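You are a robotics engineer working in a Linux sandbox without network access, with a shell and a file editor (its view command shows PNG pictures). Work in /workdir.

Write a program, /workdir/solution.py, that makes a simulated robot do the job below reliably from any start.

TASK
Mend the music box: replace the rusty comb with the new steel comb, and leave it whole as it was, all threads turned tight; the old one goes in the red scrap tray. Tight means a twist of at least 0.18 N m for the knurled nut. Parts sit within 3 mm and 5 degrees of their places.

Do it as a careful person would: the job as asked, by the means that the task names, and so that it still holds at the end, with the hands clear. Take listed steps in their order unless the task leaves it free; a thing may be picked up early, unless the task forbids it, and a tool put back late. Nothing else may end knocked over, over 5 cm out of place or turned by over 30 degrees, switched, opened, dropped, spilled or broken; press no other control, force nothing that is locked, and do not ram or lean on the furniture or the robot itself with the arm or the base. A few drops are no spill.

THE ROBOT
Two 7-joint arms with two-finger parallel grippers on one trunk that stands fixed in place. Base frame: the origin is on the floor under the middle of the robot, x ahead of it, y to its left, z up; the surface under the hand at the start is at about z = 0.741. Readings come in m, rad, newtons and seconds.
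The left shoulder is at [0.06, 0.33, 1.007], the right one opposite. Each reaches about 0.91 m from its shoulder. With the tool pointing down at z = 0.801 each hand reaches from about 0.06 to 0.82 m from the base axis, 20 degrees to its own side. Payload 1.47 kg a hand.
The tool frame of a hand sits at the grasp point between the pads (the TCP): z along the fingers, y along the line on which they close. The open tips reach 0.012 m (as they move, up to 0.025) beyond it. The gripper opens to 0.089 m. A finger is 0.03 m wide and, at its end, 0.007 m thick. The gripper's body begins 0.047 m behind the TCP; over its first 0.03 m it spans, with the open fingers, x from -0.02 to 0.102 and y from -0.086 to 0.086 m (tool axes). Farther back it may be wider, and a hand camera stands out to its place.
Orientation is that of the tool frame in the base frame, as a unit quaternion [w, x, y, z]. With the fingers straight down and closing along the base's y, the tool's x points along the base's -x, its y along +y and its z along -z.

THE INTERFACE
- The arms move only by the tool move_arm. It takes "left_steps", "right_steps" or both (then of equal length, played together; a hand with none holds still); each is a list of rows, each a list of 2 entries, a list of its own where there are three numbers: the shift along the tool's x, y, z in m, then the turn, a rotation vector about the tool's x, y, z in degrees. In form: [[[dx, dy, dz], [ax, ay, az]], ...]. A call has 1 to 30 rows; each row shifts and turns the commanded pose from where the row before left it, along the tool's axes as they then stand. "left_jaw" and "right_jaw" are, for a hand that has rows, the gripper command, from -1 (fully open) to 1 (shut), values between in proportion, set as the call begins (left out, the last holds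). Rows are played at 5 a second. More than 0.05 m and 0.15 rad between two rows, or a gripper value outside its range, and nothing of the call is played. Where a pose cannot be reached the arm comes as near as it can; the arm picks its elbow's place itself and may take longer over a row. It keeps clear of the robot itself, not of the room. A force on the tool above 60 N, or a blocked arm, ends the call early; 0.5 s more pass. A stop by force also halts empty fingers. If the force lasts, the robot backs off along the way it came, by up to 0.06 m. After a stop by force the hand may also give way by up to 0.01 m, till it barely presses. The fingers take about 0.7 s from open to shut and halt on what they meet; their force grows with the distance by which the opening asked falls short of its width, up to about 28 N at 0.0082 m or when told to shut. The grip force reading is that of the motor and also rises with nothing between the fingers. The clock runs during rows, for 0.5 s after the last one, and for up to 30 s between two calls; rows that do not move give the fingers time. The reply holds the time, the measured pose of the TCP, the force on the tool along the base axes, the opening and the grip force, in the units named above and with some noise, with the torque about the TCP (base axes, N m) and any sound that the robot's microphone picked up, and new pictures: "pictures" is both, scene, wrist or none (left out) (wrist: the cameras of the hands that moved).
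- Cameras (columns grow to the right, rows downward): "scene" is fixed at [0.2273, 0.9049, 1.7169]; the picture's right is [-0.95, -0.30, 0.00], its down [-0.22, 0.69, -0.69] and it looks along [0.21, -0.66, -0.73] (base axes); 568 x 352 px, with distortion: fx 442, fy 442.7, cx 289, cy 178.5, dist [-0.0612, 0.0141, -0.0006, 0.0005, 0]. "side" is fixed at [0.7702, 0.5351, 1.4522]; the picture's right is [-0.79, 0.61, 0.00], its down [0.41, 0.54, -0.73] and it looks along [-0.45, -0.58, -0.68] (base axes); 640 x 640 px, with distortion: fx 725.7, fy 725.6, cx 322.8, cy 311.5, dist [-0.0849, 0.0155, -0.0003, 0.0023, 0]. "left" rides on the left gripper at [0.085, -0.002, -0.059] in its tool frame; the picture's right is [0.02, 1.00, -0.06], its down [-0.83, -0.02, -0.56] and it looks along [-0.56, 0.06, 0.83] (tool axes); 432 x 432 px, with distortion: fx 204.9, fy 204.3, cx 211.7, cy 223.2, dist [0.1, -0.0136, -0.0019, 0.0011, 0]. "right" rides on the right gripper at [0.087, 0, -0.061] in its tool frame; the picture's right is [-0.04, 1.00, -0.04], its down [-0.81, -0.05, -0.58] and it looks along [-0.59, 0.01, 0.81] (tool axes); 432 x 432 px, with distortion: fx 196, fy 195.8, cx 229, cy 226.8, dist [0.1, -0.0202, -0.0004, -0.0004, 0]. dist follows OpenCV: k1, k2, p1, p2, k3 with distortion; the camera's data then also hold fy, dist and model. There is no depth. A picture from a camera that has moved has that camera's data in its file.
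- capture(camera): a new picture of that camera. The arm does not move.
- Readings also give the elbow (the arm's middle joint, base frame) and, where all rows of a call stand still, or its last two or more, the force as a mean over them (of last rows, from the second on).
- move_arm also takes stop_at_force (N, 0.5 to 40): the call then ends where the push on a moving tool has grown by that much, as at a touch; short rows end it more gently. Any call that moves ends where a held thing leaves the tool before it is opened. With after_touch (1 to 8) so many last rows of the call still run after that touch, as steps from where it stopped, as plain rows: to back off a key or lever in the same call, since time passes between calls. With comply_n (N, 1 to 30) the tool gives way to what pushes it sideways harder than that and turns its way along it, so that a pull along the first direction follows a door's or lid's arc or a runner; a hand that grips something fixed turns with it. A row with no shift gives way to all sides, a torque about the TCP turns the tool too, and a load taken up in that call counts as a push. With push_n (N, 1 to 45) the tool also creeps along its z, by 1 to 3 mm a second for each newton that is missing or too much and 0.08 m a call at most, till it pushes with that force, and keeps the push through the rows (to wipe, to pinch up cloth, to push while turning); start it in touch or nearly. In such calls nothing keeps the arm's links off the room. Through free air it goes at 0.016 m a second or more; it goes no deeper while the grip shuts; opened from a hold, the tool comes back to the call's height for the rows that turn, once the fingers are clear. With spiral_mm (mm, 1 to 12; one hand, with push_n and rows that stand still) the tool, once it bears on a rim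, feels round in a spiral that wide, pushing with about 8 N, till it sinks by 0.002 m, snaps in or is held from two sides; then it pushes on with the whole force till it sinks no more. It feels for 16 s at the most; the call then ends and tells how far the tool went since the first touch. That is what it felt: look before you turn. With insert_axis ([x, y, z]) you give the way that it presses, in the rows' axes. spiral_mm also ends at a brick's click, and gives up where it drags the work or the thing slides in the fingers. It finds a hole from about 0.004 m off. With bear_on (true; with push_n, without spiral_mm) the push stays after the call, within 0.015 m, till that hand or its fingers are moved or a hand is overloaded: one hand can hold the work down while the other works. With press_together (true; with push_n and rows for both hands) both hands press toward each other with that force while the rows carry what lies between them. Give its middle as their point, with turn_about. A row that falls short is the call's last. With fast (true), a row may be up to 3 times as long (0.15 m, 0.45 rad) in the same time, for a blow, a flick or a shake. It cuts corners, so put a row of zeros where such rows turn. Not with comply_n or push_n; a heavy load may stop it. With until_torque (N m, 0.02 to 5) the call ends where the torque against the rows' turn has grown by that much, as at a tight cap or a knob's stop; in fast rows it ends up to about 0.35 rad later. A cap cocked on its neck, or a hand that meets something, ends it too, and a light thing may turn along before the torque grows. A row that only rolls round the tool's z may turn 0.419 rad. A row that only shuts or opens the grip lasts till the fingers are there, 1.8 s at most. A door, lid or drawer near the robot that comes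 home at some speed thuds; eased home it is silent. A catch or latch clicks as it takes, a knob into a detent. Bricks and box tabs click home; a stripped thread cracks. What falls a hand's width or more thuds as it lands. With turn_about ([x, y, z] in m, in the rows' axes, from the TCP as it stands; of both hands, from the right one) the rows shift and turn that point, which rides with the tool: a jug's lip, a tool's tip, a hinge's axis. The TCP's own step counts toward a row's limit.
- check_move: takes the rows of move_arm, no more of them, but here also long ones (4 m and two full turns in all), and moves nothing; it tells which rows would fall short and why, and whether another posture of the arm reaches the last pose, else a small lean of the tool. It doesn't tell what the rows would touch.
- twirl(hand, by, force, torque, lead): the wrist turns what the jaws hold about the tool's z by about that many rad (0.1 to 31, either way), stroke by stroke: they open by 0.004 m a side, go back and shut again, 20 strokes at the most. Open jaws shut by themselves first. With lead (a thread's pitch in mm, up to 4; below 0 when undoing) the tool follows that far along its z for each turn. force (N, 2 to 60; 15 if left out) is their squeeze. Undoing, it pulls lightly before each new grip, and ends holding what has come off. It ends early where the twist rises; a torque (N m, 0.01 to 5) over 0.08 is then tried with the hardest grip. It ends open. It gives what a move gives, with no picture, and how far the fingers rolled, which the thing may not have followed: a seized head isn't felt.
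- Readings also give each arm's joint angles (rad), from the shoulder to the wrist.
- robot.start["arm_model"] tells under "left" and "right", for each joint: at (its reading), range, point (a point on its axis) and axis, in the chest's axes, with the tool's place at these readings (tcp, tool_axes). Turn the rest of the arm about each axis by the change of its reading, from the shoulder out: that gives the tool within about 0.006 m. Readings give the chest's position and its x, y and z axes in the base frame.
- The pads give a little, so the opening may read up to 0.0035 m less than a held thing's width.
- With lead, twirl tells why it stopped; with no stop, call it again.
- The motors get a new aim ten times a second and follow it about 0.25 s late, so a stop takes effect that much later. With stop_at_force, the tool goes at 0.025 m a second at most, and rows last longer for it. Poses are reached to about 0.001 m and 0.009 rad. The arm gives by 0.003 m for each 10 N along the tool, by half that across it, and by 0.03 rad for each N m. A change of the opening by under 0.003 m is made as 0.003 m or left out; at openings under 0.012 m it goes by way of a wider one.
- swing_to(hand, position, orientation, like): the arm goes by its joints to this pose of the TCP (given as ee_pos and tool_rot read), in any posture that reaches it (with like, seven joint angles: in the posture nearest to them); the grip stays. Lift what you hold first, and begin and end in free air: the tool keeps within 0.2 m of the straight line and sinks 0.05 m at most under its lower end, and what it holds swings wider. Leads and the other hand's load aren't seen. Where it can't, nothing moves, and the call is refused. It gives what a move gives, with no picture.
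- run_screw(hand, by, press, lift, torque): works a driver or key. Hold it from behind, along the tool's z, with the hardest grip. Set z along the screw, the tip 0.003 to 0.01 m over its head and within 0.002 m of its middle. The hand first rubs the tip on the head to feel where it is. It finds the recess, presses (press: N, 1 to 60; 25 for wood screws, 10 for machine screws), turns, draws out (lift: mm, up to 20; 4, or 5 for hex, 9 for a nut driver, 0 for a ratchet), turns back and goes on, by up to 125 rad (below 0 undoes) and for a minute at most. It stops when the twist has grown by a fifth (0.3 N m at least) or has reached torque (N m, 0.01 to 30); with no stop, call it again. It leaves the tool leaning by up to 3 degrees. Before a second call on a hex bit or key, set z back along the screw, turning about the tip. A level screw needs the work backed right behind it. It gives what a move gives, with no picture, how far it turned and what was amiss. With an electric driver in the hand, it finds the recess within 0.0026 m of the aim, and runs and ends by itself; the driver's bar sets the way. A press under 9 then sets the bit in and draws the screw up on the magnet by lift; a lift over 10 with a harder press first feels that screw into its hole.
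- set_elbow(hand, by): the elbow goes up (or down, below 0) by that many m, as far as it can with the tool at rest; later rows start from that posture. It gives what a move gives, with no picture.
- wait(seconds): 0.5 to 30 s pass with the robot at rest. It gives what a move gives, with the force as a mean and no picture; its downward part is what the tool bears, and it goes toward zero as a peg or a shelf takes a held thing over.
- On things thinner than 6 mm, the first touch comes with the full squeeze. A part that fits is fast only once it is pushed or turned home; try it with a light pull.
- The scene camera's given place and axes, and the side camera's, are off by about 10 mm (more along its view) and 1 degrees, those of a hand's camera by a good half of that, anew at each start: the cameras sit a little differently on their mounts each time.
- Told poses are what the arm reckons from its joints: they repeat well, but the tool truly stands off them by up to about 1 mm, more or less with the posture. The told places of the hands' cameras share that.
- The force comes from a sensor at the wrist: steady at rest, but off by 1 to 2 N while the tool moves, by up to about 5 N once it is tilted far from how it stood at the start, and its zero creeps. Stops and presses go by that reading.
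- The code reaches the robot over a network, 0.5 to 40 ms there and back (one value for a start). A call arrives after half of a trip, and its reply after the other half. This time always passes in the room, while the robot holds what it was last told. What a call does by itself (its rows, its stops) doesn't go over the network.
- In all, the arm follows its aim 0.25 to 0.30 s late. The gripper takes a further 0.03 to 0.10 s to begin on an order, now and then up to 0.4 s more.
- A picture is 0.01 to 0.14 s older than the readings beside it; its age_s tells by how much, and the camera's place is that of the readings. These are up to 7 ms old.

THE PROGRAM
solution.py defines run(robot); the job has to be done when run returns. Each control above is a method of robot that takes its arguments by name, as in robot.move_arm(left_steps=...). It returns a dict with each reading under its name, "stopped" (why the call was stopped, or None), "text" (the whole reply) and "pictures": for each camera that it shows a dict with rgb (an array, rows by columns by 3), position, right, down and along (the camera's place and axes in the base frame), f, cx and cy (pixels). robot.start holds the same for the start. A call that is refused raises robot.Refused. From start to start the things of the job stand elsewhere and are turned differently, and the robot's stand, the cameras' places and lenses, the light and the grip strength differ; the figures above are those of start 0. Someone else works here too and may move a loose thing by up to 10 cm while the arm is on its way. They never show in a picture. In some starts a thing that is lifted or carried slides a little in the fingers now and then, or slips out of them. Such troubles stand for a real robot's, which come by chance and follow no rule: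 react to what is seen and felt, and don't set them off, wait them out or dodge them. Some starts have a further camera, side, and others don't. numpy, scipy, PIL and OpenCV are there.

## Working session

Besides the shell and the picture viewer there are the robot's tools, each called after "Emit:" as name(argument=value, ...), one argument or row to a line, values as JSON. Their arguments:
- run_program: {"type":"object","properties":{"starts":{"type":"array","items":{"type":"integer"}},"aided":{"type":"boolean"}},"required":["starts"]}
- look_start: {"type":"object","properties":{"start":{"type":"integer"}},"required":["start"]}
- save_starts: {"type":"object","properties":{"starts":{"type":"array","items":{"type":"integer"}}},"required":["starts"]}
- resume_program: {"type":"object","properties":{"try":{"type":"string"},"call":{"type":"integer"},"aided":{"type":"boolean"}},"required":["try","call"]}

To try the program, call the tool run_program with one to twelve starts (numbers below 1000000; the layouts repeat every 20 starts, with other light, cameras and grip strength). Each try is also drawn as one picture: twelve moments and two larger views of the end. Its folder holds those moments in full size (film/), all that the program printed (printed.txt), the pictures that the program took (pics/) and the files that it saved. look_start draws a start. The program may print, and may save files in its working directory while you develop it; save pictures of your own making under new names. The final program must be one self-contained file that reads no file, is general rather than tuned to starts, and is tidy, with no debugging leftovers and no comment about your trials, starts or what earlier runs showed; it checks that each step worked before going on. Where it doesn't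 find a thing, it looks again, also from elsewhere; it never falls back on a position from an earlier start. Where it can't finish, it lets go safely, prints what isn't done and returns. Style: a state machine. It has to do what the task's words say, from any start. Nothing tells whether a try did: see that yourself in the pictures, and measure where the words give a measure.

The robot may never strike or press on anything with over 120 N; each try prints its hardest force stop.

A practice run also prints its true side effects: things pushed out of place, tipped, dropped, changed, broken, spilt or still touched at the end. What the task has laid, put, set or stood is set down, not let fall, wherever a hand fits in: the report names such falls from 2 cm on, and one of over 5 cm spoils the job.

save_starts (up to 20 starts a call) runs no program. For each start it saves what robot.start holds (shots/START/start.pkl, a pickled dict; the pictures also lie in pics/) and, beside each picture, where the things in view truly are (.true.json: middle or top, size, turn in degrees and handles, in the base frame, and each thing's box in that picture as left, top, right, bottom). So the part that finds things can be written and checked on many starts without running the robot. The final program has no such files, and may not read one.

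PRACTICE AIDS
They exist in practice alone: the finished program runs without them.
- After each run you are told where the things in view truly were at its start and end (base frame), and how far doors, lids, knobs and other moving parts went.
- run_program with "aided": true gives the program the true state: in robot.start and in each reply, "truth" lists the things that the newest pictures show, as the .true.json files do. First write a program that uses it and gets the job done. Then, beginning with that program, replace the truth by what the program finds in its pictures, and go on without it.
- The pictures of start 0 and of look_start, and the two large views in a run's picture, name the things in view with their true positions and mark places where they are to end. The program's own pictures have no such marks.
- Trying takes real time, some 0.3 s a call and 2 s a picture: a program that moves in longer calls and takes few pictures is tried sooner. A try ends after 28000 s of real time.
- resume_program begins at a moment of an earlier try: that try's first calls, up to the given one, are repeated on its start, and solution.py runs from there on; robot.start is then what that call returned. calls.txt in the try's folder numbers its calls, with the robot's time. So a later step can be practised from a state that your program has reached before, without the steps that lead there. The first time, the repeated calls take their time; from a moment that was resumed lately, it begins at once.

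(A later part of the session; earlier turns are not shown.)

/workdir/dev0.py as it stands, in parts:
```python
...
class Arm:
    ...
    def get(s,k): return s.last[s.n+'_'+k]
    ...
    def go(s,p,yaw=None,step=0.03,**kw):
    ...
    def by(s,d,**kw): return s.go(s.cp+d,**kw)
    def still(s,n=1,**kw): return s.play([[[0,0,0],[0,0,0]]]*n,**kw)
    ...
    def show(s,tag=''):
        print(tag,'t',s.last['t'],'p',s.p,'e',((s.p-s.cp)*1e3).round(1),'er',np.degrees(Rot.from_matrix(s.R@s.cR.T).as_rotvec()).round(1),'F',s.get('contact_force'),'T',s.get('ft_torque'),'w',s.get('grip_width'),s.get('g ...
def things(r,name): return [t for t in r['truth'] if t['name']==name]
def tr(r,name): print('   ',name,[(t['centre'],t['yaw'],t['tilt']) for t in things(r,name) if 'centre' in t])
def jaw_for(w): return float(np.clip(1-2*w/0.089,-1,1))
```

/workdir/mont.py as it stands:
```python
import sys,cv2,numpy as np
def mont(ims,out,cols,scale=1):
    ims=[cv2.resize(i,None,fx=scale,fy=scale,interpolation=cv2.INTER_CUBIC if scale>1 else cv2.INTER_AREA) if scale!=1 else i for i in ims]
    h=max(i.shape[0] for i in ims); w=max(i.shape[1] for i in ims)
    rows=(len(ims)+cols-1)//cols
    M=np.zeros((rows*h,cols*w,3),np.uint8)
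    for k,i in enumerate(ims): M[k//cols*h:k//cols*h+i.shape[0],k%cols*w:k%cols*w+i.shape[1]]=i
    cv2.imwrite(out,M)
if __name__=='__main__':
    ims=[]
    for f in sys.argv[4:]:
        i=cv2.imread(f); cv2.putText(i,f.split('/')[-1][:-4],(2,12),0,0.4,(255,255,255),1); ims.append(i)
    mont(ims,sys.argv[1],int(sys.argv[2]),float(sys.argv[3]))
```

```bash
cd /workdir; sed -e 's/stopped in row \([0-9]*\) ([a-z]* hand): the force.*/force row \1/' runs/005_start0/printed.txt | cut -c1-260 | head -120; ls runs/005_start0/pics/ | grep png | tr '\n' ' '
```

```text
      fine 0 [ 0.3  0.4 -0.3] [0.  0.  0.1]
      fine 1 [-0.8  0.  -0.3] [0.  0.  0.1]
      fine 2 [ 0.6 -0.5  0.5] [0.  0.  0.1]
      fine 3 [ 0.5  0.3 -0.2] [ 0.   0.  -0.4]
down t 14.9 p [0.3947 0.0777 0.8505] e [-0.3 -0.3 -0.2] er [0.  0.  0.1] F [0.0, -0.1, 0.1] T [0.01, -0.01, 0.0] w 0.0396 0.1 j7 -0.649 stop  
twirl t 79.2 p [0.3945 0.078  0.8547] e [0. 0. 0.] er [0. 0. 0.] F [0.0, 0.2, 0.2] T [-0.02, 0.0, 0.0] w 0.0408 0.1 j7 2.679 stop  ['fingers rolled: -15.882', 'strokes: 6']
twirl t 151.7 p [0.3945 0.0788 0.8572] e [0. 0. 0.] er [0. 0. 0.] F [0.0, -0.3, -0.2] T [0.06, -0.01, 0.0] w 0.0408 0.1 j7 2.663 stop  ['fingers rolled: -15.708', 'strokes: 6']
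twirl t 219.9 p [0.3943 0.0785 0.8641] e [0. 0. 0.] er [0. 0. 0.] F [0.3, -0.2, -0.7] T [0.03, 0.03, 0.0] w 0.0272 27.8 j7 2.789 stop it has come off its thread and is still held ['fingers rolled: -12.584', 'strokes: 7']
lift t 222.3 p [0.3944 0.0787 0.9043] e [0.1 0.2 0.2] er [-0.2  0.1  0.1] F [0.5, 0.0, -0.8] T [0.03, 0.05, 0.0] w 0.0272 28.1 j7 2.772 stop  
      fine 0 [ 0.   0.5 -0.6] [ 0.08 -0.08  0.32]
      fine 1 [-0.1 -0.4  0.1] [ 0.08 -0.08  0.32]
      fine 2 [ 0.1 -0.1 -0.2] [ 0.08  0.41 -0.16]
      fine 3 [-0.1  0.  -0.3] [-0.32 -0.16 -0.16]
 t 236.8 p [ 0.2998 -0.0501  0.7815] e [-0.2 -0.1  0.5] er [ 0.2 -0.1 -0.2] F [-0.1, -0.3, -0.3] T [0.05, -0.03, 0.0] w 0.0272 27.9 j7 -0.419 stop  
set t 238.6 p [ 0.3002 -0.05    0.7735] e [0.2 0.  0. ] er [ 0.2 -0.1 -0.2] F [0.3, -0.3, -0.1] T [0.03, 0.05, 0.0] w 0.0272 27.9 j7 -0.407 stop force row 6
    knurled nut [([0.301, -0.051, 0.749], -161.0, 0), ([0.415, 0.009, 0.83], -101.0, 0)]
      fine 0 [ 0.5 -0.6  0.4] [0.16 0.02 0.1 ]
      fine 1 [0.3 0.3 0.4] [0.16 0.02 0.1 ]
      fine 2 [-0.6  0.  -0.6] [0.16 0.02 0.1 ]
      fine 3 [0.2 0.1 0.3] [-0.39 -0.14 -0.47]
down t 253.0 p [0.4149 0.0097 0.8513] e [-0.1  0.7 -0.4] er [0.2 0.  0.1] F [0.0, -0.4, -0.1] T [0.07, -0.01, 0.01] w 0.04 0.1 j7 -0.492 stop  
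twirl t 316.8 p [0.4146 0.0088 0.8546] e [0. 0. 0.] er [0. 0. 0.] F [0.1, -0.4, 0.0] T [0.07, 0.01, 0.01] w 0.0416 0.0 j7 2.77 stop  ['fingers rolled: -15.882', 'strokes: 6']
twirl t 387.4 p [0.4146 0.0093 0.8627] e [0. 0. 0.] er [0. 0. 0.] F [0.1, -0.6, -0.8] T [0.09, 0.01, 0.01] w 0.0276 28.0 j7 2.786 stop it has come off its thread and is still held ['fingers rolled: -15.708', 'strokes: 6']
lift t 389.8 p [0.4141 0.0086 0.9024] e [-0.5 -0.7 -0.3] er [0.1 0.1 0.1] F [0.2, -0.6, -0.8] T [0.09, 0.03, 0.0] w 0.0276 27.9 j7 2.772 stop  
      fine 0 [ 0.6 -1.  -1.7] [ 0.16 -0.    0.49]
      fine 1 [0.1 0.3 0.5] [ 0.16 -0.    0.  ]
      fine 2 [0.  0.3 0.4] [-0.41 -0.24 -0.49]
      fine 3 [-0.8 -0.2 -0.9] [ 0.16 -0.    0.  ]
 t 404.1 p [ 0.3004 -0.1196  0.7812] e [0.4 0.4 0.2] er [ 0.2 -0.   0. ] F [0.4, -0.4, -0.6] T [0.06, 0.06, 0.0] w 0.0276 28.2 j7 -0.276 stop  
set t 406.1 p [ 0.2999 -0.1203  0.7724] e [-0.1 -0.3  0. ] er [ 0.2 -0.   0. ] F [0.5, -0.3, 0.1] T [0.07, 0.08, 0.01] w 0.0276 28.3 j7 -0.265 stop force row 7
    knurled nut [([0.301, -0.051, 0.749], -161.0, 0), ([0.3, -0.121, 0.749], 64.0, 0)]
      fine 0 [-0.1  0.5 -0.4] [-0.16 -0.02  0.26]
      fine 1 [0.  0.3 0.7] [ 0.3   0.21 -0.15]
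      fine 2 [ 0.3 -0.5 -0.3] [-0.16 -0.02  0.26]
      fine 3 [ 0.   0.5 -0.3] [-0.16 -0.02 -0.15]
at bar t 421.1 p [0.405  0.0432 0.837 ] e [ 0.  -0.3 -0.2] er [-0.1  0.1 -0.2] F [0.1, -0.2, -0.2] T [0.03, 0.01, 0.0] w 0.0296 0.1 j7 -0.552 stop  
grip bar t 422.6 p [0.4048 0.0434 0.8371] e [-0.2 -0.1 -0.1] er [ 0.3  0.2 -0.1] F [0.1, -0.6, 0.2] T [0.18, 0.06, 0.01] w 0.0192 28.0 j7 -0.546 stop  
lift bar t 425.3 p [0.4049 0.0434 0.867 ] e [-0.1 -0.1 -0.2] er [ 0.2  0.  -0.1] F [0.4, -0.5, -1.7] T [0.08, 0.04, 0.01] w 0.0192 27.3 j7 -0.574 stop  
    brass clamp bar [([0.405, 0.043, 0.845], -74.0, 0)]
 t 430.1 p [0.4497 0.3002 0.8909] e [-0.3  0.2 -0.1] er [ 0.3 -0.   0.2] F [0.1, -0.3, -1.5] T [0.06, 0.01, 0.01] w 0.0192 27.6 j7 -1.485 stop  
[0.21, -0.33, -1.61]
      fine 0 [-0.9  0.   0.5] [ 0.32 -0.    0.16]
      fine 1 [ 0.2  0.1 -0.3] [-0.32  0.32  0.  ]
      fine 2 [0.1 0.1 0.2] [-0.16 -0.16  0.  ]
set t 438.4 p [0.4502 0.3001 0.7683] e [0.2 0.1 0. ] er [-0.2 -0.2  0. ] F [0.4, -0.4, -1.6] T [0.06, 0.06, 0.02] w 0.0192 28.0 j7 -1.501 stop force row 9
    brass clamp bar [([0.451, 0.3, 0.746], -90.0, 0)]
      fine 0 [-0.1  0.1  0.5] [-0.09  0.07 -0.15]
      fine 1 [-0.1  0.1  0.4] [-0.09  0.07 -0.15]
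      fine 2 [ 0.2  0.2 -0.8] [-0.09  0.07 -0.15]
      fine 3 [ 0.  -0.1  0.2] [ 0.53 -0.25  0.42]
 t 455.6 p [0.4051 0.0436 0.8713] e [0.1 0.1 0.3] er [-0.1  0.1 -0.1] F [-0.2, -0.6, 0.4] T [0.09, -0.03, 0.02] w 0.0296 0.0 j7 -1.058 stop  
at comb t 457.2 p [0.4049 0.043  0.8267] e [-0.1 -0.5 -0.3] er [-0.1  0.1 -0.1] F [-0.4, -0.2, 0.4] T [0.04, -0.05, 0.02] w 0.03 0.1 j7 -1.091 stop  
grip comb t 458.6 p [0.4049 0.0429 0.8267] e [-0.1 -0.6 -0.3] er [-0.1  0.1 -0.1] F [-0.7, -0.3, 0.4] T [0.13, -0.06, 0.03] w 0.0192 28.0 j7 -1.089 stop  
lift comb t 462.0 p [0.4049 0.0433 0.8675] e [-0.1 -0.2  0.5] er [-0.1  0.1 -0.1] F [-0.1, -0.5, -2.4] T [0.07, 0.01, 0.02] w 0.0192 27.8 j7 -1.072 stop  
    rusty comb [([0.421, 0.049, 0.844], -74.0, 0)]
 t 467.2 p [ 0.4253 -0.2666  0.8967] e [-0.7  0.2  1.7] er [-0.2 -0.  -0.1] F [0.0, -0.3, -2.4] T [0.05, 0.02, 0.02] w 0.0192 27.8 j7 -1.307 stop  
[-0.16, -0.31, -2.3]
set t 471.0 p [ 0.4254 -0.2673  0.7746] e [-0.6 -0.5  0. ] er [-0.2 -0.  -0.1] F [-0.1, -0.1, -1.9] T [0.02, 0.01, 0.02] w 0.0192 27.9 j7 -1.522 stop force row 9
    rusty comb [([0.443, -0.266, 0.751], -87.0, 0)]
      fine 0 [ 0.5 -0.   0. ] [ 0.01 -0.73 -0.05]
      fine 1 [ 0.4 -0.  -0.1] [-0.16 -0.02 -0.05]
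      fine 2 [-0.5 -0.3 -0.1] [ 0.3   0.2  -0.05]
      fine 3 [ 0.3  0.3 -0.1] [-0.07 -0.09  0.37]
at steel t 495.4 p [0.3013 0.2384 0.7707] e [-0.3 -0.2  0. ] er [-0.1  0.1 -0.1] F [0.3, -0.4, -0.2] T [0.07, 0.03, 0.01] w 0.0296 0.0 j7 -1.061 stop  
grip t 496.8 p [0.3014 0.2384 0.7708] e [-0.2 -0.2  0.1] er [-0.1  0.1 -0.1] F [-0.2, -0.3, 1.2] T [-0.13, -0.03, 0.0] w 0.0192 28.0 j7 -1.061 stop  
lift t 500.8 p [0.3023 0.2386 0.9301] e [ 0.7 -0.  -0.6] er [-0.1  0.1 -0. ] F [0.6, -0.4, -2.9] T [0.06, 0.12, 0.01] w 0.0192 27.8 j7 -1.082 stop  
    steel comb [([0.32, 0.242, 0.907], -75.0, 0)]
      fine 0 [-0.4 -1.  -0.5] [-0.14  0.39  0.01]
      fine 1 [ 0.3  0.3 -0.3] [ 0.02 -0.16  0.01]
      fine 2 [0.5 0.6 0.8] [ 0.02 -0.16  0.01]
      fine 3 [-0.8  0.1 -0.1] [ 0.02 -0.16  0.01]
over t 512.2 p [0.4054 0.0431 0.8715] e [ 0.4 -0.4 -0. ] er [ 0.  -0.2  0. ] F [0.3, -0.4, -2.7] T [0.06, 0.06, 0.0] w 0.0192 27.9 j7 -0.564 stop  
    steel comb [([0.423, 0.047, 0.848], -74.0, 0)]
in t 514.2 p [0.4052 0.0435 0.8623] e [0.2 0.  0. ] er [-0.   0.2  0. ] F [0.2, -0.5, -2.8] T [0.1, 0.06, 0.0] w 0.0192 28.2 j7 -0.557 stop force row 7
    steel comb [([0.422, 0.048, 0.839], -74.0, 0)]
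    steel comb [([0.42, 0.048, 0.803], -74.0, 0)]
      fine 0 [ 0.3 -0.7  0.6] [-0.08  0.4   0.08]
      fine 1 [ 0.   0.3 -0.2] [-0.   -0.16 -0.4 ]
      fine 2 [ 0.   0.3 -0.3] [ 0.08 -0.08  0.16]
      fine 3 [ 0.1 -0.7  0.7] [ 0.08 -0.08  0.16]
bar t 531.4 p [0.4499 0.3004 0.7676] e [-0.1  0.4 -0.6] er [-0.2  0.3  0. ] F [0.4, -0.7, 0.0] T [0.14, 0.04, 0.01] w 0.0192 27.6 j7 -1.477 stop  
      fine 0 [-0.2  0.7  0.7] [-0.34  0.12  0.01]
      fine 1 [ 0.1 -0.1 -0.3] [0.14 0.18 0.01]
      fine 2 [ 0.1 -0.3  0.1] [ 0.27 -0.21  0.01]
      fine 3 [ 0.2 -0.1 -0.4] [-0.34  0.12  0.01]
over t 544.8 p [0.4044 0.0436 0.8692] e [-0.6  0.1  0.2] er [ 0.3 -0.2  0. ] F [0.6, -0.3, -1.7] T [0.05, 0.07, 0.02] w 0.0192 28.1 j7 -0.559 stop  
    brass clamp bar [([0.405, 0.044, 0.847], -74.0, 1)]
in t 549.3 p [0.4053 0.0431 0.8369] e [ 0.3 -0.4  0. ] er [ 0.  -0.2  0. ] F [-0.5, -0.2, 1.4] T [0.13, 0.13, 0.04] w 0.0192 28.2 j7 -0.525 stop force row 19
    brass clamp bar [([0.405, 0.043, 0.815], -74.0, 0)]
    brass clamp bar [([0.405, 0.043, 0.815], -74.0, 0)]
      fine 0 [-0.7  1.2 -0.6] [ 0.32 -0.   -0.08]
      fine 1 [-0.3 -0.2  0.4] [-0.08 -0.24 -0.08]
      fine 2 [ 0.   0.  -0.5] [-0.32  0.32 -0.08]
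      fine 3 [0.  0.3 0.5] [ 0.32 -0.   -0.16]
nut t 565.3 p [ 0.2998 -0.0498  0.7704] e [-0.2  0.2 -0.3] er [-0.1 -0.2  0.4] F [0.3, 0.1, 0.2] T [-0.01, 0.05, 0.01] w 0.0268 28.6 j7 -0.328 stop  
      fine 0 [-0.9  0.2  0.2] [-0.02 -0.41  0.01]
      fine 1 [0.1 0.4 0.1] [-0.09  0.07  0.01]
      fine 2 [ 0.6 -1.  -0.2] [0.3  0.21 0.01]
      fine 3 [ 0.1  0.2 -0.2] [-0.09  0.07  0.01]
over t 577.3 p [0.3951 0.0782 0.8682] e [ 0.1  0.2 -0.2] er [-0.1  0.1  0. ] F [0.4, -0.2, -0.5] T [0.04, 0.06, 0.01] w 0.0268 28.0 j7 -0.663 stop  
    knurled nut [([0.395, 0.078, 0.847], -146.0, 0), ([0.3, -0.121, 0.749], 64.0, 0)]
on t 578.9 p [0.3949 0.0783 0.8619] e [-0.1  0.3  0. ] er [-0.1  0.1  0. ] F [0.0, -0.3, -0.1] T [0.1, 0.06, 0.01] w 0.0268 27.8 j7 -0.658 stop force row 5
    knurled nut [([0.395, 0.078, 0.841], -146.0, 0), ([0.3, -0.121, 0.749], 64.0, 0)]
twirl t 640.9 p [0.3944 0.0783 0.8601] e [0. 0. 0.] er [0. 0. 0.] F [0.5, -0.1, -0.1] T [0.03, 0.07, 0.01] w 0.0408 0.0 j7 -2.567 stop  ['fingers rolled: 17.628', 'strokes: 7']
None
    knurled nut [([0.395, 0.078, 0.832], -79.0, 0), ([0.3, -0.121, 0.749], 64.0, 0)]
    cylinder music box [([0.435, 0.052, 0.787], -74.0, 0)]
twirl t 701.4 p [0.3947 0.0784 0.8571] e [0. 0. 0.] er [0. 0. 0.] F [0.5, -0.8, 0.3] T [0.12, 0.07, 0.01] w 0.0408 0.1 j7 -2.58 stop  ['fingers rolled: 15.708', 'strokes: 6']
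None
    knurled nut [([0.395, 0.078, 0.83], 100.0, 0), ([0.3, -0.121, 0.749], 64.0, 0)]
    cylinder music box [([0.435, 0.052, 0.787], -74.0, 0)]
twirl t 756.2 p [0.3937 0.0787 0.8554] e [0. 0. 0.] er [0. 0. 0.] F [0.6, -0.7, 0.0] T [0.11, 0.08, 0.01] w 0.0408 0.1 j7 0.759 stop the twist at the wrist rose to the torque asked for ['fingers rolled: 9.879', 'strokes: 6']
the twist at the wrist rose to the torque asked for
    knurled nut [([0.395, 0.079, 0.828], -129.0, 0), ([0.3, -0.121, 0.749], 64.0, 0)]
    cylinder music box [([0.435, 0.053, 0.787], -74.0, 0)]
      fine 0 [-0.2  0.   1.1] [ 0.16 -0.    0.16]
      fine 1 [-0.2  0.   0. ] [-0.41 -0.08 -0.32]
      fine 2 [0.7 0.2 0.1] [ 0.16 -0.    0.16]
      fine 3 [-0.3  0.  -0.4] [ 0.16 -0.    0.16]
nut t 771.7 p [ 0.3    -0.1204  0.7707] e [ 0.  -0.4  0. ] er [ 0.1 -0.1 -0.3] F [1.1, -0.8, -0.1] T [0.13, 0.14, 0.01] w 0.0276 27.6 j7 -0.257 stop  
000_left.png 000_right.png 000_scene.png 000_side.png 035_left.png 066_left.png 078_left.png 079_left.png 080_left.png 081_left.png 094_left.png 107_right.png 108_right.png 109_right.png 110_right.png 112_right.png 117_right.png 121_left.png 133_left.png 134_left.png 135_left.png 136_left.png 148_left.png 149_left.png 151_left.png 177_left.png 178_left.png 180_left.png 205_left.png 206_left.png 209_left.png 212_left.png 215_left.png 240_left.png 241_left.png 244_left.png 247_left.png 250_left.png 252_left.png 252_scene.png 
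```

```bash
cd /workdir; P=runs/005_start0/pics; python3 mont.py v/a.png 4 1.15 $P/035_left.png $P/078_left.png $P/081_left.png $P/094_left.png $P/107_right.png $P/110_right.png $P/121_left.png $P/133_left.png $P/136_left.png $P/148_left.png $P/177_left.png $P/205_left.png
```

```text
(no output)
```

View /workdir/v/a.png

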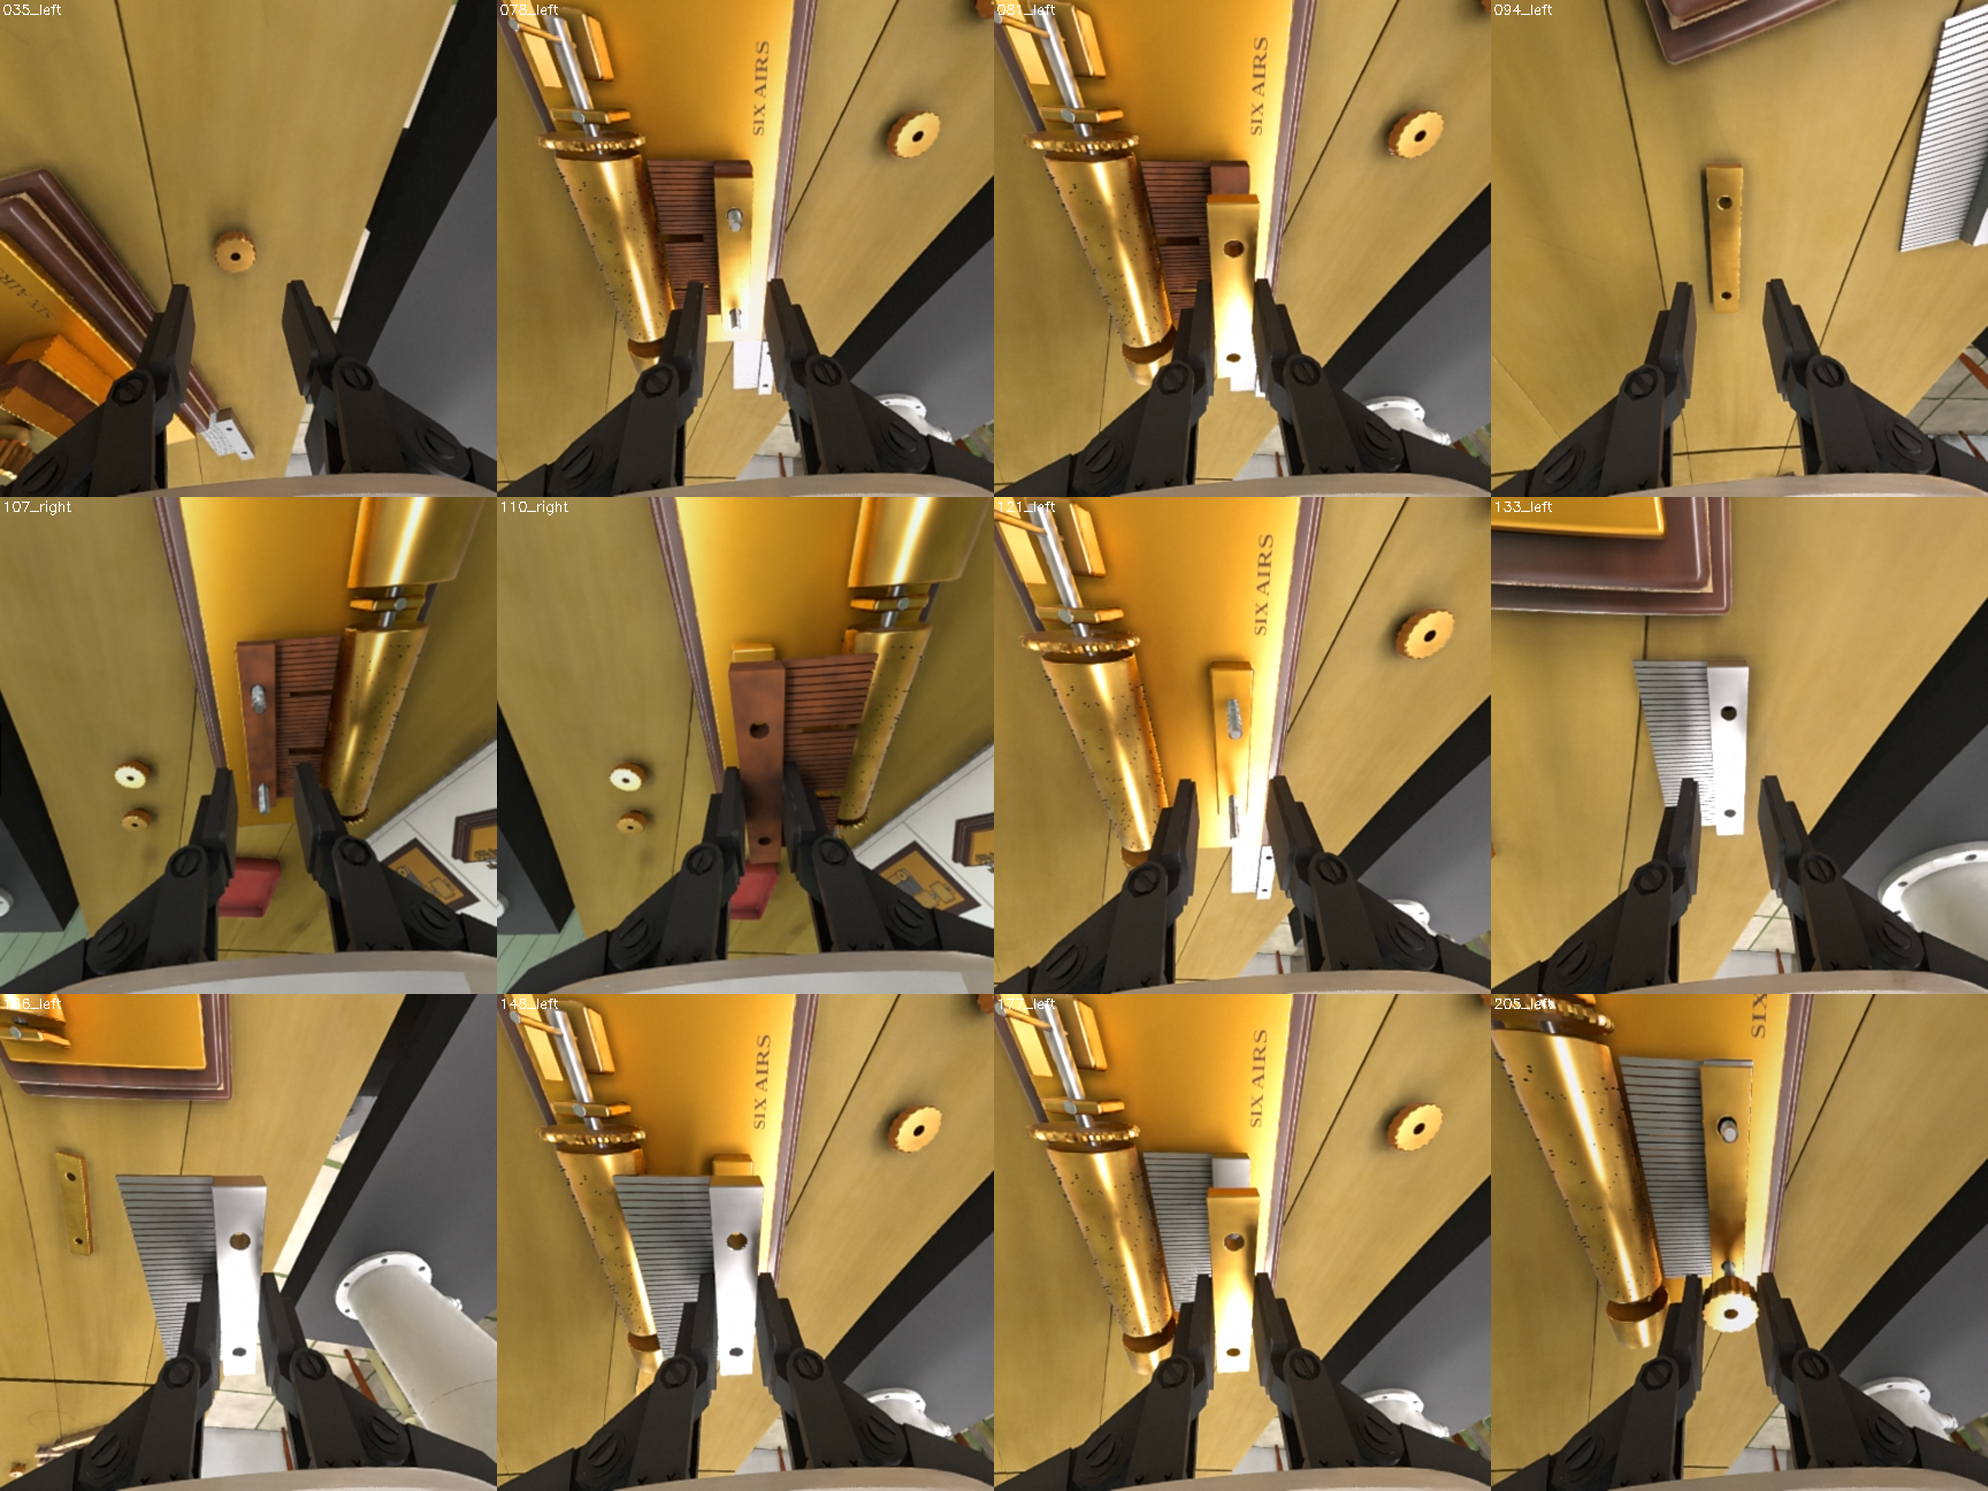

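```bash
cd /workdir
cat > solution.py <<'EOF'
import sys,os
sys.path.insert(0,'/workdir')
from dev0 import *
TIP=0.0247
def run(robot):
    L=Arm(robot,'left'); Rr=Arm(robot,'right')
    st=robot.start; D=[]
    def snap(A,tag):
        r=A.still(1,pictures='wrist')
        D.append(dict(tag=tag,hand=A.n,pic=r['pictures'][A.n],p=A.p,R=A.R,w=A.get('grip_width'),truth=r['truth'],F=A.get('contact_force'),T=A.get('ft_torque'),t=r['t']))
        return r
    nuts=things(st,'knurled nut'); box=things(st,'cylinder music box')[0]
    comb=things(st,'steel comb')[0]
    s=box['size'][0]/0.26; z0=box['foot_top_z'][0]
    a,b=[np.array(n['centre']) for n in nuts]
    mid=(a+b)/2; yaw=np.radians(box['yaw']+90); Y=yaw+np.pi/2
    up=np.array([0,0,1.]); m=np.array([mid[0],mid[1],z0])
    Rr.go([0.38,-0.2,1.10],0); L.go([0.38,0.2,1.10],0); snap(L,'survey'); snap(Rr,'survey')
    Rr.go([0.30,-0.42,1.05],0)
    L.go(m+up*0.28,max(yaw,-0.3)); snap(L,'high')
    for dy,h,back in ((-60,0.19,0.03),(0,0.21,0.0),(0,0.16,0.03),(0,0.14,0.0),(60,0.16,0.05),(120,0.21,0.06),(120,0.15,0.02)):
        y=Y+np.radians(dy)
        L.go(m+up*h+back*np.array([np.cos(y),np.sin(y),0]),y,jaw=-1); snap(L,'cal')
    L.go(m+up*0.15,Y,jaw=0.9)
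    for q,h in ((a,0.09),(m,0.074)):
        q=np.array([q[0],q[1],z0]); L.go(q+up*(0.095*s+0.03)); L.go(q+up*(h*s+0.03)); L.go(q+up*(h*s+0.015),step=0.001,stop_at_force=3); L.show('touch %.4f'%(z0+h*s+0.0245))
        D.append(dict(tag='touch',p=L.p,F=L.get('contact_force'))); L.go(q+up*0.15)
    L.go(m+up*0.2,jaw=jaw_for(0.034))
    for rep in range(3):
        comb=things(L.still(1,pictures='scene') if False else robot.capture(camera='scene'),'steel comb') or [comb]; comb=comb[0]
        cy=np.radians(comb['yaw']+90); c=np.array(comb['centre'])-0.016*s*np.array([np.cos(cy),np.sin(cy),0]); c[2]=z0
        g=cy+np.pi/2; g=(g+0.3)%np.pi-0.3
        L.go(c+up*0.2,g,jaw=jaw_for(0.034)); r=snap(L,'comb high'); tr(r,'steel comb')
        L.go(c+up*0.08); r=snap(L,'comb hover'); tr(r,'steel comb')
        now=things(r,'steel comb')
        if not now or np.linalg.norm(np.array(now[0]['centre'])-comb['centre'])>0.003 or now[0]['tilt']>5: print('MOVED'); L.go(c+up*0.2); continue
        L.go(c+up*(0.005+TIP),step=0.005,stop_at_force=8); L.show('at steel')
        L.still(3,jaw=1); L.show('grip'); snap(L,'grip')
        L.by(up*0.14,step=0.01); L.show('lift'); r=snap(L,'lift'); tr(r,'steel comb')
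        L.go(m+up*0.16,Y); L.show('carry'); r=snap(L,'carry'); tr(r,'steel comb')
        L.go(c+up*0.16,g); L.show('back'); r=snap(L,'back'); tr(r,'steel comb')
        L.go(c+up*0.04); L.go(c+up*0.02,step=0.002,stop_at_force=3); L.show('set')
        L.still(2,jaw=jaw_for(0.034)); L.by(up*0.18)
    L.go([0.30,0.42,1.05],0.5)
    Rr.go(m+up*0.25,yaw-np.pi/2)
    for dy,h,back in ((60,0.19,0.03),(0,0.21,0.0),(0,0.14,0.0),(-60,0.16,0.05),(-120,0.18,0.04)):
        y=yaw-np.pi/2+np.radians(dy)
        Rr.go(m+up*h+back*np.array([np.cos(y),np.sin(y),0]),y,jaw=-1); snap(Rr,'cal'); Rr.show()
    pickle.dump(D,open('data.pkl','wb'))
EOF
sed -i 's/L.still(1,pictures=.scene.) if False else //' solution.py
```

```text
(no output)
```

Emit:
run_program(
  starts=[21,22,23,25,26,27,28,31,32,36,38,39],
  aided=true,
)

```text
start 21: the program ran to its end; ended at 138 s after 97 calls; force stops 0; side effects: none; picture: runs/006_start21/film.png
truly, at the start (base frame, m): cylinder music box middle [0.357, 0.003, 0.785], turned -106.0 degrees; steel comb middle [0.541, 0.128, 0.748], turned 25.0 degrees; brass clamp bar middle [0.328, 0.011, 0.811], turned -106.0 degrees; knurled nut middle [0.338, 0.044, 0.826], turned 168.0 degrees; knurled nut middle [0.319, -0.021, 0.824], turned -106.0 degrees; rusty comb middle [0.344, 0.007, 0.801], turned -106.0 degrees; red scrap tray top [0.436, -0.254, 0.746], turned -98.0 degrees; red scrap tray middle [0.436, -0.254, 0.753], turned -98.0 degrees; leaflet middle [0.738, -0.007, 0.884], turned -99.0 degrees
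truly, at the end (base frame, m): cylinder music box middle [0.357, 0.003, 0.785], turned -106.0 degrees; steel comb middle [0.544, 0.122, 0.748], turned 32.0 degrees; brass clamp bar middle [0.328, 0.011, 0.811], turned -106.0 degrees; knurled nut middle [0.338, 0.044, 0.826], turned 167.0 degrees; knurled nut middle [0.319, -0.021, 0.824], turned -106.0 degrees; rusty comb middle [0.344, 0.007, 0.801], turned -106.0 degrees; red scrap tray top [0.436, -0.254, 0.746], turned -98.0 degrees; red scrap tray middle [0.436, -0.254, 0.753], turned -98.0 degrees; leaflet middle [0.738, -0.007, 0.884], turned -99.0 degrees
 0.9018] e [-0.8 -0.9 -0.2] er [ 0.  -0.3  0.5] F [-0.2, 0.0, 0.1] T [-0.02, -0.01, -0.01] w 0.0 22.4 j7 -0.979 stop  
    steel comb [([0.543, 0.125, 0.748], 27.0, 0)]
back t 84.2 p [0.5471 0.1133 0.9016] e [-0.7 -0.2 -0.4] er [0.1 0.1 0.3] F [0.0, -0.2, -0.5] T [0.03, -0.02, -0.01] w 0.0 22.4 j7 -2.285 stop  
    steel comb [([0.543, 0.125, 0.748], 27.0, 0)]
set t 87.8 p [0.5466 0.1128 0.7784] e [-1.2 -0.7  0. ] er [ 0.1 -0.1  0.3] F [-0.1, 0.0, 0.2] T [0.0, -0.02, 0.0] w 0.0 22.4 j7 -2.295 stop stopped in row 5 (left hand): the force on the tool changed by as much 
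    steel comb [([0.544, 0.121, 0.748], 32.0, 0)]
    steel comb [([0.544, 0.121, 0.748], 32.0, 0)]
at steel t 97.4 p [0.5514 0.1074 0.7711] e [-1.1 -0.  -0.6] er [ 0.1 -0.2  0.2] F [0.3, -0.2, 0.2] T [0.02, 0.03, 0.0] w 0.0339 0.1 j7 -2.169 stop  
grip t 98.8 p [0.5509 0.1074 0.7708] e [-1.6 -0.  -0.9] er [ 0.1 -0.2  0. ] F [-0.7, -0.1, -0.2] T [0.03, -0.12, 0.01] w 0.0179 28.0 j7 -2.171 stop  
lift t 103.1 p [0.5511 0.1076 0.9106] e [-1.4  0.2 -1.1] er [ 0.  -0.1  0. ] F [-0.1, -0.1, -3.0] T [-0.01, -0.02, 0.0] w 0.0179 28.2 j7 -2.157 stop  
    steel comb [([0.543, 0.122, 0.887], 32.0, 0)]
carry t 106.4 p [0.3275 0.0103 0.9006] e [-1.  -1.2 -1.4] er [0.1 0.1 0.1] F [0.0, 0.0, -2.6] T [-0.02, -0.02, 0.01] w 0.0179 28.1 j7 -0.99 stop  
    steel comb [([0.313, 0.016, 0.878], 74.0, 0)]
back t 109.5 p [0.5519 0.1074 0.9002] e [-0.6 -0.  -1.8] er [0.1 0.1 0.6] F [0.0, 0.1, -2.5] T [-0.05, -0.02, 0.0] w 0.0179 28.0 j7 -2.161 stop  
    steel comb [([0.544, 0.122, 0.877], 32.0, 0)]
set t 113.8 p [0.5514 0.1074 0.7709] e [-1.1 -0.   0. ] er [0.1 0.  0. ] F [0.0, 0.0, -2.1] T [-0.03, -0.02, 0.0] w 0.0179 28.4 j7 -2.166 stop stopped in row 8 (left hand): the force on the tool changed by as much 
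 t 127.6 p [ 0.3487 -0.0104  0.9313] e [-0.6 -0.3 -0.7] er [ 0.   0.  -0.2] F [0.1, 0.0, 0.2] T [0.0, 0.02, 0.0] w 0.0888 0.1 j7 -1.475 stop  
 t 130.5 p [0.3284 0.0114 0.9512] e [-0.1 -0.1 -0.8] er [-0.  -0.2  0.2] F [-0.2, -0.1, -0.4] T [0.01, -0.04, 0.0] w 0.0888 0.0 j7 -0.372 stop  
 t 132.4 p [0.3281 0.0111 0.8813] e [-0.4 -0.4 -0.7] er [-0.  -0.2  0.2] F [-0.1, -0.2, 0.0] T [0.03, -0.04, 0.0] w 0.0888 0.0 j7 -0.386 stop  
 t 135.3 p [ 0.2795 -0.001   0.9008] e [-0.5 -0.4 -1.2] er [ 0.  -0.1  0. ] F [-0.1, -0.2, -0.2] T [0.03, -0.01, 0.0] w 0.0888 0.0 j7 0.766 stop  
 t 138.3 p [0.3004 0.0398 0.9209] e [-0.3 -0.5 -1.1] er [-0.2 -0.1  0.1] F [0.1, 0.0, 0.2] T [0.0, 0.0, 0.0] w 0.0888 0.1 j7 1.799 stop

start 22: the program ran to its end; ended at 143 s after 97 calls; force stops 0; side effects: none; picture: runs/006_start22/film.png
truly, at the start (base frame, m): cylinder music box middle [0.547, -0.005, 0.789], turned -60.0 degrees; steel comb middle [0.526, 0.273, 0.753], turned 34.0 degrees; brass clamp bar middle [0.522, -0.019, 0.813], turned -60.0 degrees; knurled nut middle [0.507, 0.009, 0.825], turned 150.0 degrees; knurled nut middle [0.538, -0.047, 0.825], turned -60.0 degrees; rusty comb middle [0.536, -0.011, 0.803], turned -60.0 degrees; red scrap tray top [0.586, -0.297, 0.751], turned -71.0 degrees; leaflet middle [0.785, 0.054, 0.89], turned -82.0 degrees; red scrap tray middle [0.586, -0.297, 0.758], turned -71.0 degrees
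truly, at the end (base frame, m): cylinder music box middle [0.547, -0.005, 0.789], turned -60.0 degrees; steel comb middle [0.529, 0.359, 0.753], turned 34.0 degrees; brass clamp bar middle [0.522, -0.019, 0.813], turned -60.0 degrees; knurled nut middle [0.507, 0.009, 0.825], turned 150.0 degrees; knurled nut middle [0.538, -0.047, 0.825], turned -60.0 degrees; rusty comb middle [0.536, -0.011, 0.803], turned -60.0 degrees; red scrap tray top [0.586, -0.297, 0.751], turned -71.0 degrees; leaflet middle [0.785, 0.054, 0.89], turned -82.0 degrees; red scrap tray middle [0.586, -0.297, 0.758], turned -71.0 degrees
1  0.906 ] e [-0.5 -0.1 -1. ] er [ 0.1 -0.1 -0.1] F [0.2, 0.1, -1.3] T [0.02, 0.0, -0.01] w 0.0168 27.7 j7 -0.738 stop  
    steel comb [([0.508, -0.026, 0.883], 120.0, 0)]
back t 89.2 p [0.5338 0.2581 0.9061] e [-0.7 -1.3 -0.9] er [-0.2  0.2 -0. ] F [0.0, -0.1, -1.6] T [0.0, 0.0, 0.0] w 0.0168 28.1 j7 -2.527 stop  
    steel comb [([0.526, 0.272, 0.883], 34.0, 0)]
set t 93.4 p [0.5344 0.2587 0.7759] e [-0.1 -0.7  0. ] er [-0.   0.1  0.2] F [0.0, 0.0, -0.6] T [0.04, -0.03, 0.0] w 0.0168 28.5 j7 -2.772 stop stopped in row 8 (left hand): the force on the tool changed by as much 
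    steel comb [([0.527, 0.272, 0.753], 34.0, 0)]
    steel comb [([0.527, 0.272, 0.753], 34.0, 0)]
at steel t 103.0 p [0.5346 0.2585 0.7762] e [-0.9 -0.9 -0.5] er [-0.   0.1  0.2] F [-0.2, 0.0, 0.5] T [0.01, -0.03, 0.0] w 0.0336 0.0 j7 -2.772 stop  
grip t 104.6 p [0.5346 0.2585 0.7765] e [-0.9 -0.9 -0.2] er [-0.   0.1  0.2] F [-0.2, 0.0, 0.5] T [0.0, -0.02, 0.01] w 0.0 22.5 j7 -2.77 stop  
lift t 108.9 p [0.5353 0.2591 0.9156] e [-0.2 -0.3 -1.1] er [0.  0.  0.2] F [0.1, 0.0, 0.2] T [0.0, 0.03, 0.0] w 0.0 22.9 j7 -2.512 stop  
    steel comb [([0.529, 0.359, 0.753], 34.0, 0)]
carry t 112.4 p [ 0.5218 -0.02    0.9059] e [-0.7 -1.  -1.1] er [ 0.3  0.1 -0.2] F [0.3, -0.1, 0.2] T [0.02, 0.04, 0.0] w 0.0 22.7 j7 -0.73 stop  
    steel comb [([0.529, 0.359, 0.753], 34.0, 0)]
back t 115.9 p [0.5344 0.2584 0.906 ] e [-1.1 -1.  -1. ] er [-0.3 -0.1 -0.1] F [0.0, -0.3, 0.7] T [0.04, 0.01, 0.0] w 0.0 23.1 j7 -2.527 stop  
    steel comb [([0.529, 0.359, 0.753], 34.0, 0)]
set t 120.5 p [0.5352 0.2588 0.7718] e [-0.3 -0.6  0. ] er [-0.2 -0.2  0.1] F [0.0, -0.6, 1.2] T [0.07, 0.03, -0.01] w 0.0 22.3 j7 -2.786 stop stopped in row 10 (left hand): the force on the tool changed by as muc 
 t 132.7 p [ 0.5525 -0.0185  0.937 ] e [0.  0.5 0. ] er [-0.2  0.1 -0.2] F [0.0, 0.1, -0.1] T [-0.02, 0.0, 0.01] w 0.0888 0.1 j7 -2.653 stop  
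 t 135.6 p [ 0.5218 -0.0183  0.9564] e [-0.7  0.7 -0.6] er [ 0.   0.  -0.1] F [0.4, 0.0, -0.1] T [0.0, 0.05, 0.01] w 0.0888 0.1 j7 -1.6 stop  
 t 137.6 p [ 0.5227 -0.0191  0.8869] e [ 0.2 -0.1 -0.1] er [ 0.   0.  -0.1] F [-0.2, 0.2, -0.1] T [-0.03, -0.03, 0.0] w 0.0888 0.1 j7 -1.639 stop  
 t 140.4 p [ 0.4974 -0.0621  0.9064] e [-0.1  0.2 -0.6] er [-0.1 -0.1  0.1] F [0.1, -0.3, -0.1] T [0.04, 0.01, 0.01] w 0.0888 0.1 j7 -0.628 stop  
 t 143.3 p [ 0.4823 -0.0186  0.9267] e [-0.2  0.4 -0.3] er [ 0.  -0.2 -0.1] F [0.0, 0.1, -0.2] T [-0.02, 0.0, 0.02] w 0.0888 0.1 j7 0.475 stop

start 23: the program ran to its end; ended at 141 s after 97 calls; force stops 0; side effects: none; picture: runs/006_start23/film.png
truly, at the start (base frame, m): cylinder music box middle [0.485, 0.035, 0.791], turned -88.0 degrees; steel comb middle [0.565, 0.326, 0.751], turned -80.0 degrees; brass clamp bar middle [0.452, 0.033, 0.819], turned -88.0 degrees; knurled nut middle [0.451, 0.07, 0.833], turned 161.0 degrees; knurled nut middle [0.454, -0.003, 0.833], turned -88.0 degrees; rusty comb middle [0.47, 0.034, 0.808], turned -88.0 degrees; red scrap tray top [0.418, -0.309, 0.748], turned -83.0 degrees; red scrap tray middle [0.418, -0.309, 0.755], turned -83.0 degrees; leaflet middle [0.73, -0.026, 0.876], turned -93.0 degrees
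truly, at the end (base frame, m): cylinder music box middle [0.485, 0.035, 0.791], turned -88.0 degrees; steel comb middle [0.565, 0.326, 0.751], turned -80.0 degrees; brass clamp bar middle [0.452, 0.033, 0.819], turned -88.0 degrees; knurled nut middle [0.451, 0.07, 0.833], turned 161.0 degrees; knurled nut middle [0.454, -0.003, 0.833], turned -88.0 degrees; rusty comb middle [0.47, 0.034, 0.808], turned -88.0 degrees; red scrap tray top [0.418, -0.309, 0.748], turned -83.0 degrees; leaflet middle [0.73, -0.026, 0.876], turned -93.0 degrees; red scrap tray middle [0.418, -0.309, 0.755], turned -83.0 degrees
, 0.01] w 0.0 22.2 j7 -0.916 stop  
    steel comb [([0.564, 0.324, 0.751], -80.0, 0)]
back t 89.5 p [0.5463 0.3227 0.9043] e [-0.7  0.7  0.3] er [-0.2  0.1 -0. ] F [-0.2, -0.3, 0.0] T [0.04, -0.05, 0.01] w 0.0 22.2 j7 -1.456 stop  
    steel comb [([0.564, 0.324, 0.751], -80.0, 0)]
set t 92.9 p [0.5456 0.3224 0.7818] e [-1.4  0.4  0. ] er [-0.2  0.1 -0. ] F [-1.0, 0.0, 0.5] T [0.01, -0.16, 0.02] w 0.0 22.7 j7 -1.583 stop stopped in row 3 (left hand): the force on the tool changed by as much 
    steel comb [([0.564, 0.324, 0.751], -80.0, 0)]
    steel comb [([0.564, 0.324, 0.751], -80.0, 0)]
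at steel t 102.7 p [0.5453 0.3211 0.7734] e [-1.7  0.1 -0.3] er [-0.2  0.1 -0. ] F [-0.5, 0.2, 0.7] T [-0.02, -0.08, 0.02] w 0.034 0.1 j7 -1.585 stop  
grip t 104.1 p [0.5457 0.321  0.7737] e [-1.3 -0.   0. ] er [-0.2  0.1 -0. ] F [-1.0, -0.6, 1.1] T [0.18, -0.12, 0.03] w 0.0191 27.5 j7 -1.585 stop  
lift t 106.4 p [0.546  0.3211 0.8228] e [-1.   0.1  0. ] er [-0.1  0.1 -0. ] F [-0.6, -0.1, 0.2] T [0.02, -0.09, 0.01] w 0.0 22.6 j7 -1.522 stop stopped in row 6 (left hand): the held thing left the tool; the comman 
    steel comb [([0.565, 0.326, 0.751], -80.0, 0)]
carry t 110.0 p [0.451  0.0341 0.9055] e [-1.5  0.6  1.5] er [-0.2 -0.2 -0.1] F [0.0, 0.3, 0.2] T [-0.05, -0.01, 0.02] w 0.0 22.7 j7 -0.915 stop  
    steel comb [([0.565, 0.326, 0.751], -80.0, 0)]
back t 113.8 p [0.5458 0.3222 0.9044] e [-1.2  1.2  0.4] er [-0.   0.2 -0. ] F [-0.4, -0.2, 0.2] T [0.03, -0.07, 0.01] w 0.0 22.3 j7 -1.433 stop  
    steel comb [([0.565, 0.326, 0.751], -80.0, 0)]
set t 117.2 p [0.5458 0.3218 0.7819] e [-1.2  0.8  0. ] er [-0.   0.2 -0. ] F [-0.2, 0.0, 0.2] T [0.01, -0.03, 0.01] w 0.0 22.8 j7 -1.571 stop stopped in row 3 (left hand): the force on the tool changed by as much 
 t 130.2 p [0.4792 0.0186 0.9328] e [ 0.2 -0.8 -1.2] er [ 0.1  0.1 -0. ] F [0.0, 0.1, -0.1] T [-0.01, 0.0, -0.01] w 0.0888 0.0 j7 -2.094 stop  
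 t 133.1 p [0.4524 0.0331 0.9535] e [-0.1 -0.4 -0.5] er [ 0.1 -0.1  0.3] F [0.0, 0.1, 0.0] T [-0.01, 0.0, -0.01] w 0.0888 0.0 j7 -1.007 stop  
 t 135.2 p [0.4525 0.033  0.8831] e [ 0.  -0.5 -0.9] er [-0.2 -0.   0.1] F [0.0, -0.2, -0.1] T [0.04, 0.0, -0.01] w 0.0888 0.1 j7 -1.051 stop  
 t 138.2 p [0.4098 0.0069 0.903 ] e [-0.3 -0.1 -1. ] er [-0.1 -0.1  0. ] F [0.2, -0.1, 0.0] T [0.02, 0.03, -0.01] w 0.0888 0.2 j7 0.08 stop  
 t 141.2 p [0.4171 0.0524 0.9233] e [-0.1  0.1 -0.7] er [-0.1 -0.1 -0.1] F [-0.2, -0.3, -0.1] T [0.05, -0.04, -0.01] w 0.0888 0.1 j7 1.058 stop

start 25: the program ran to its end; ended at 155 s after 97 calls; force stops 0; side effects: none; picture: runs/006_start25/film.png
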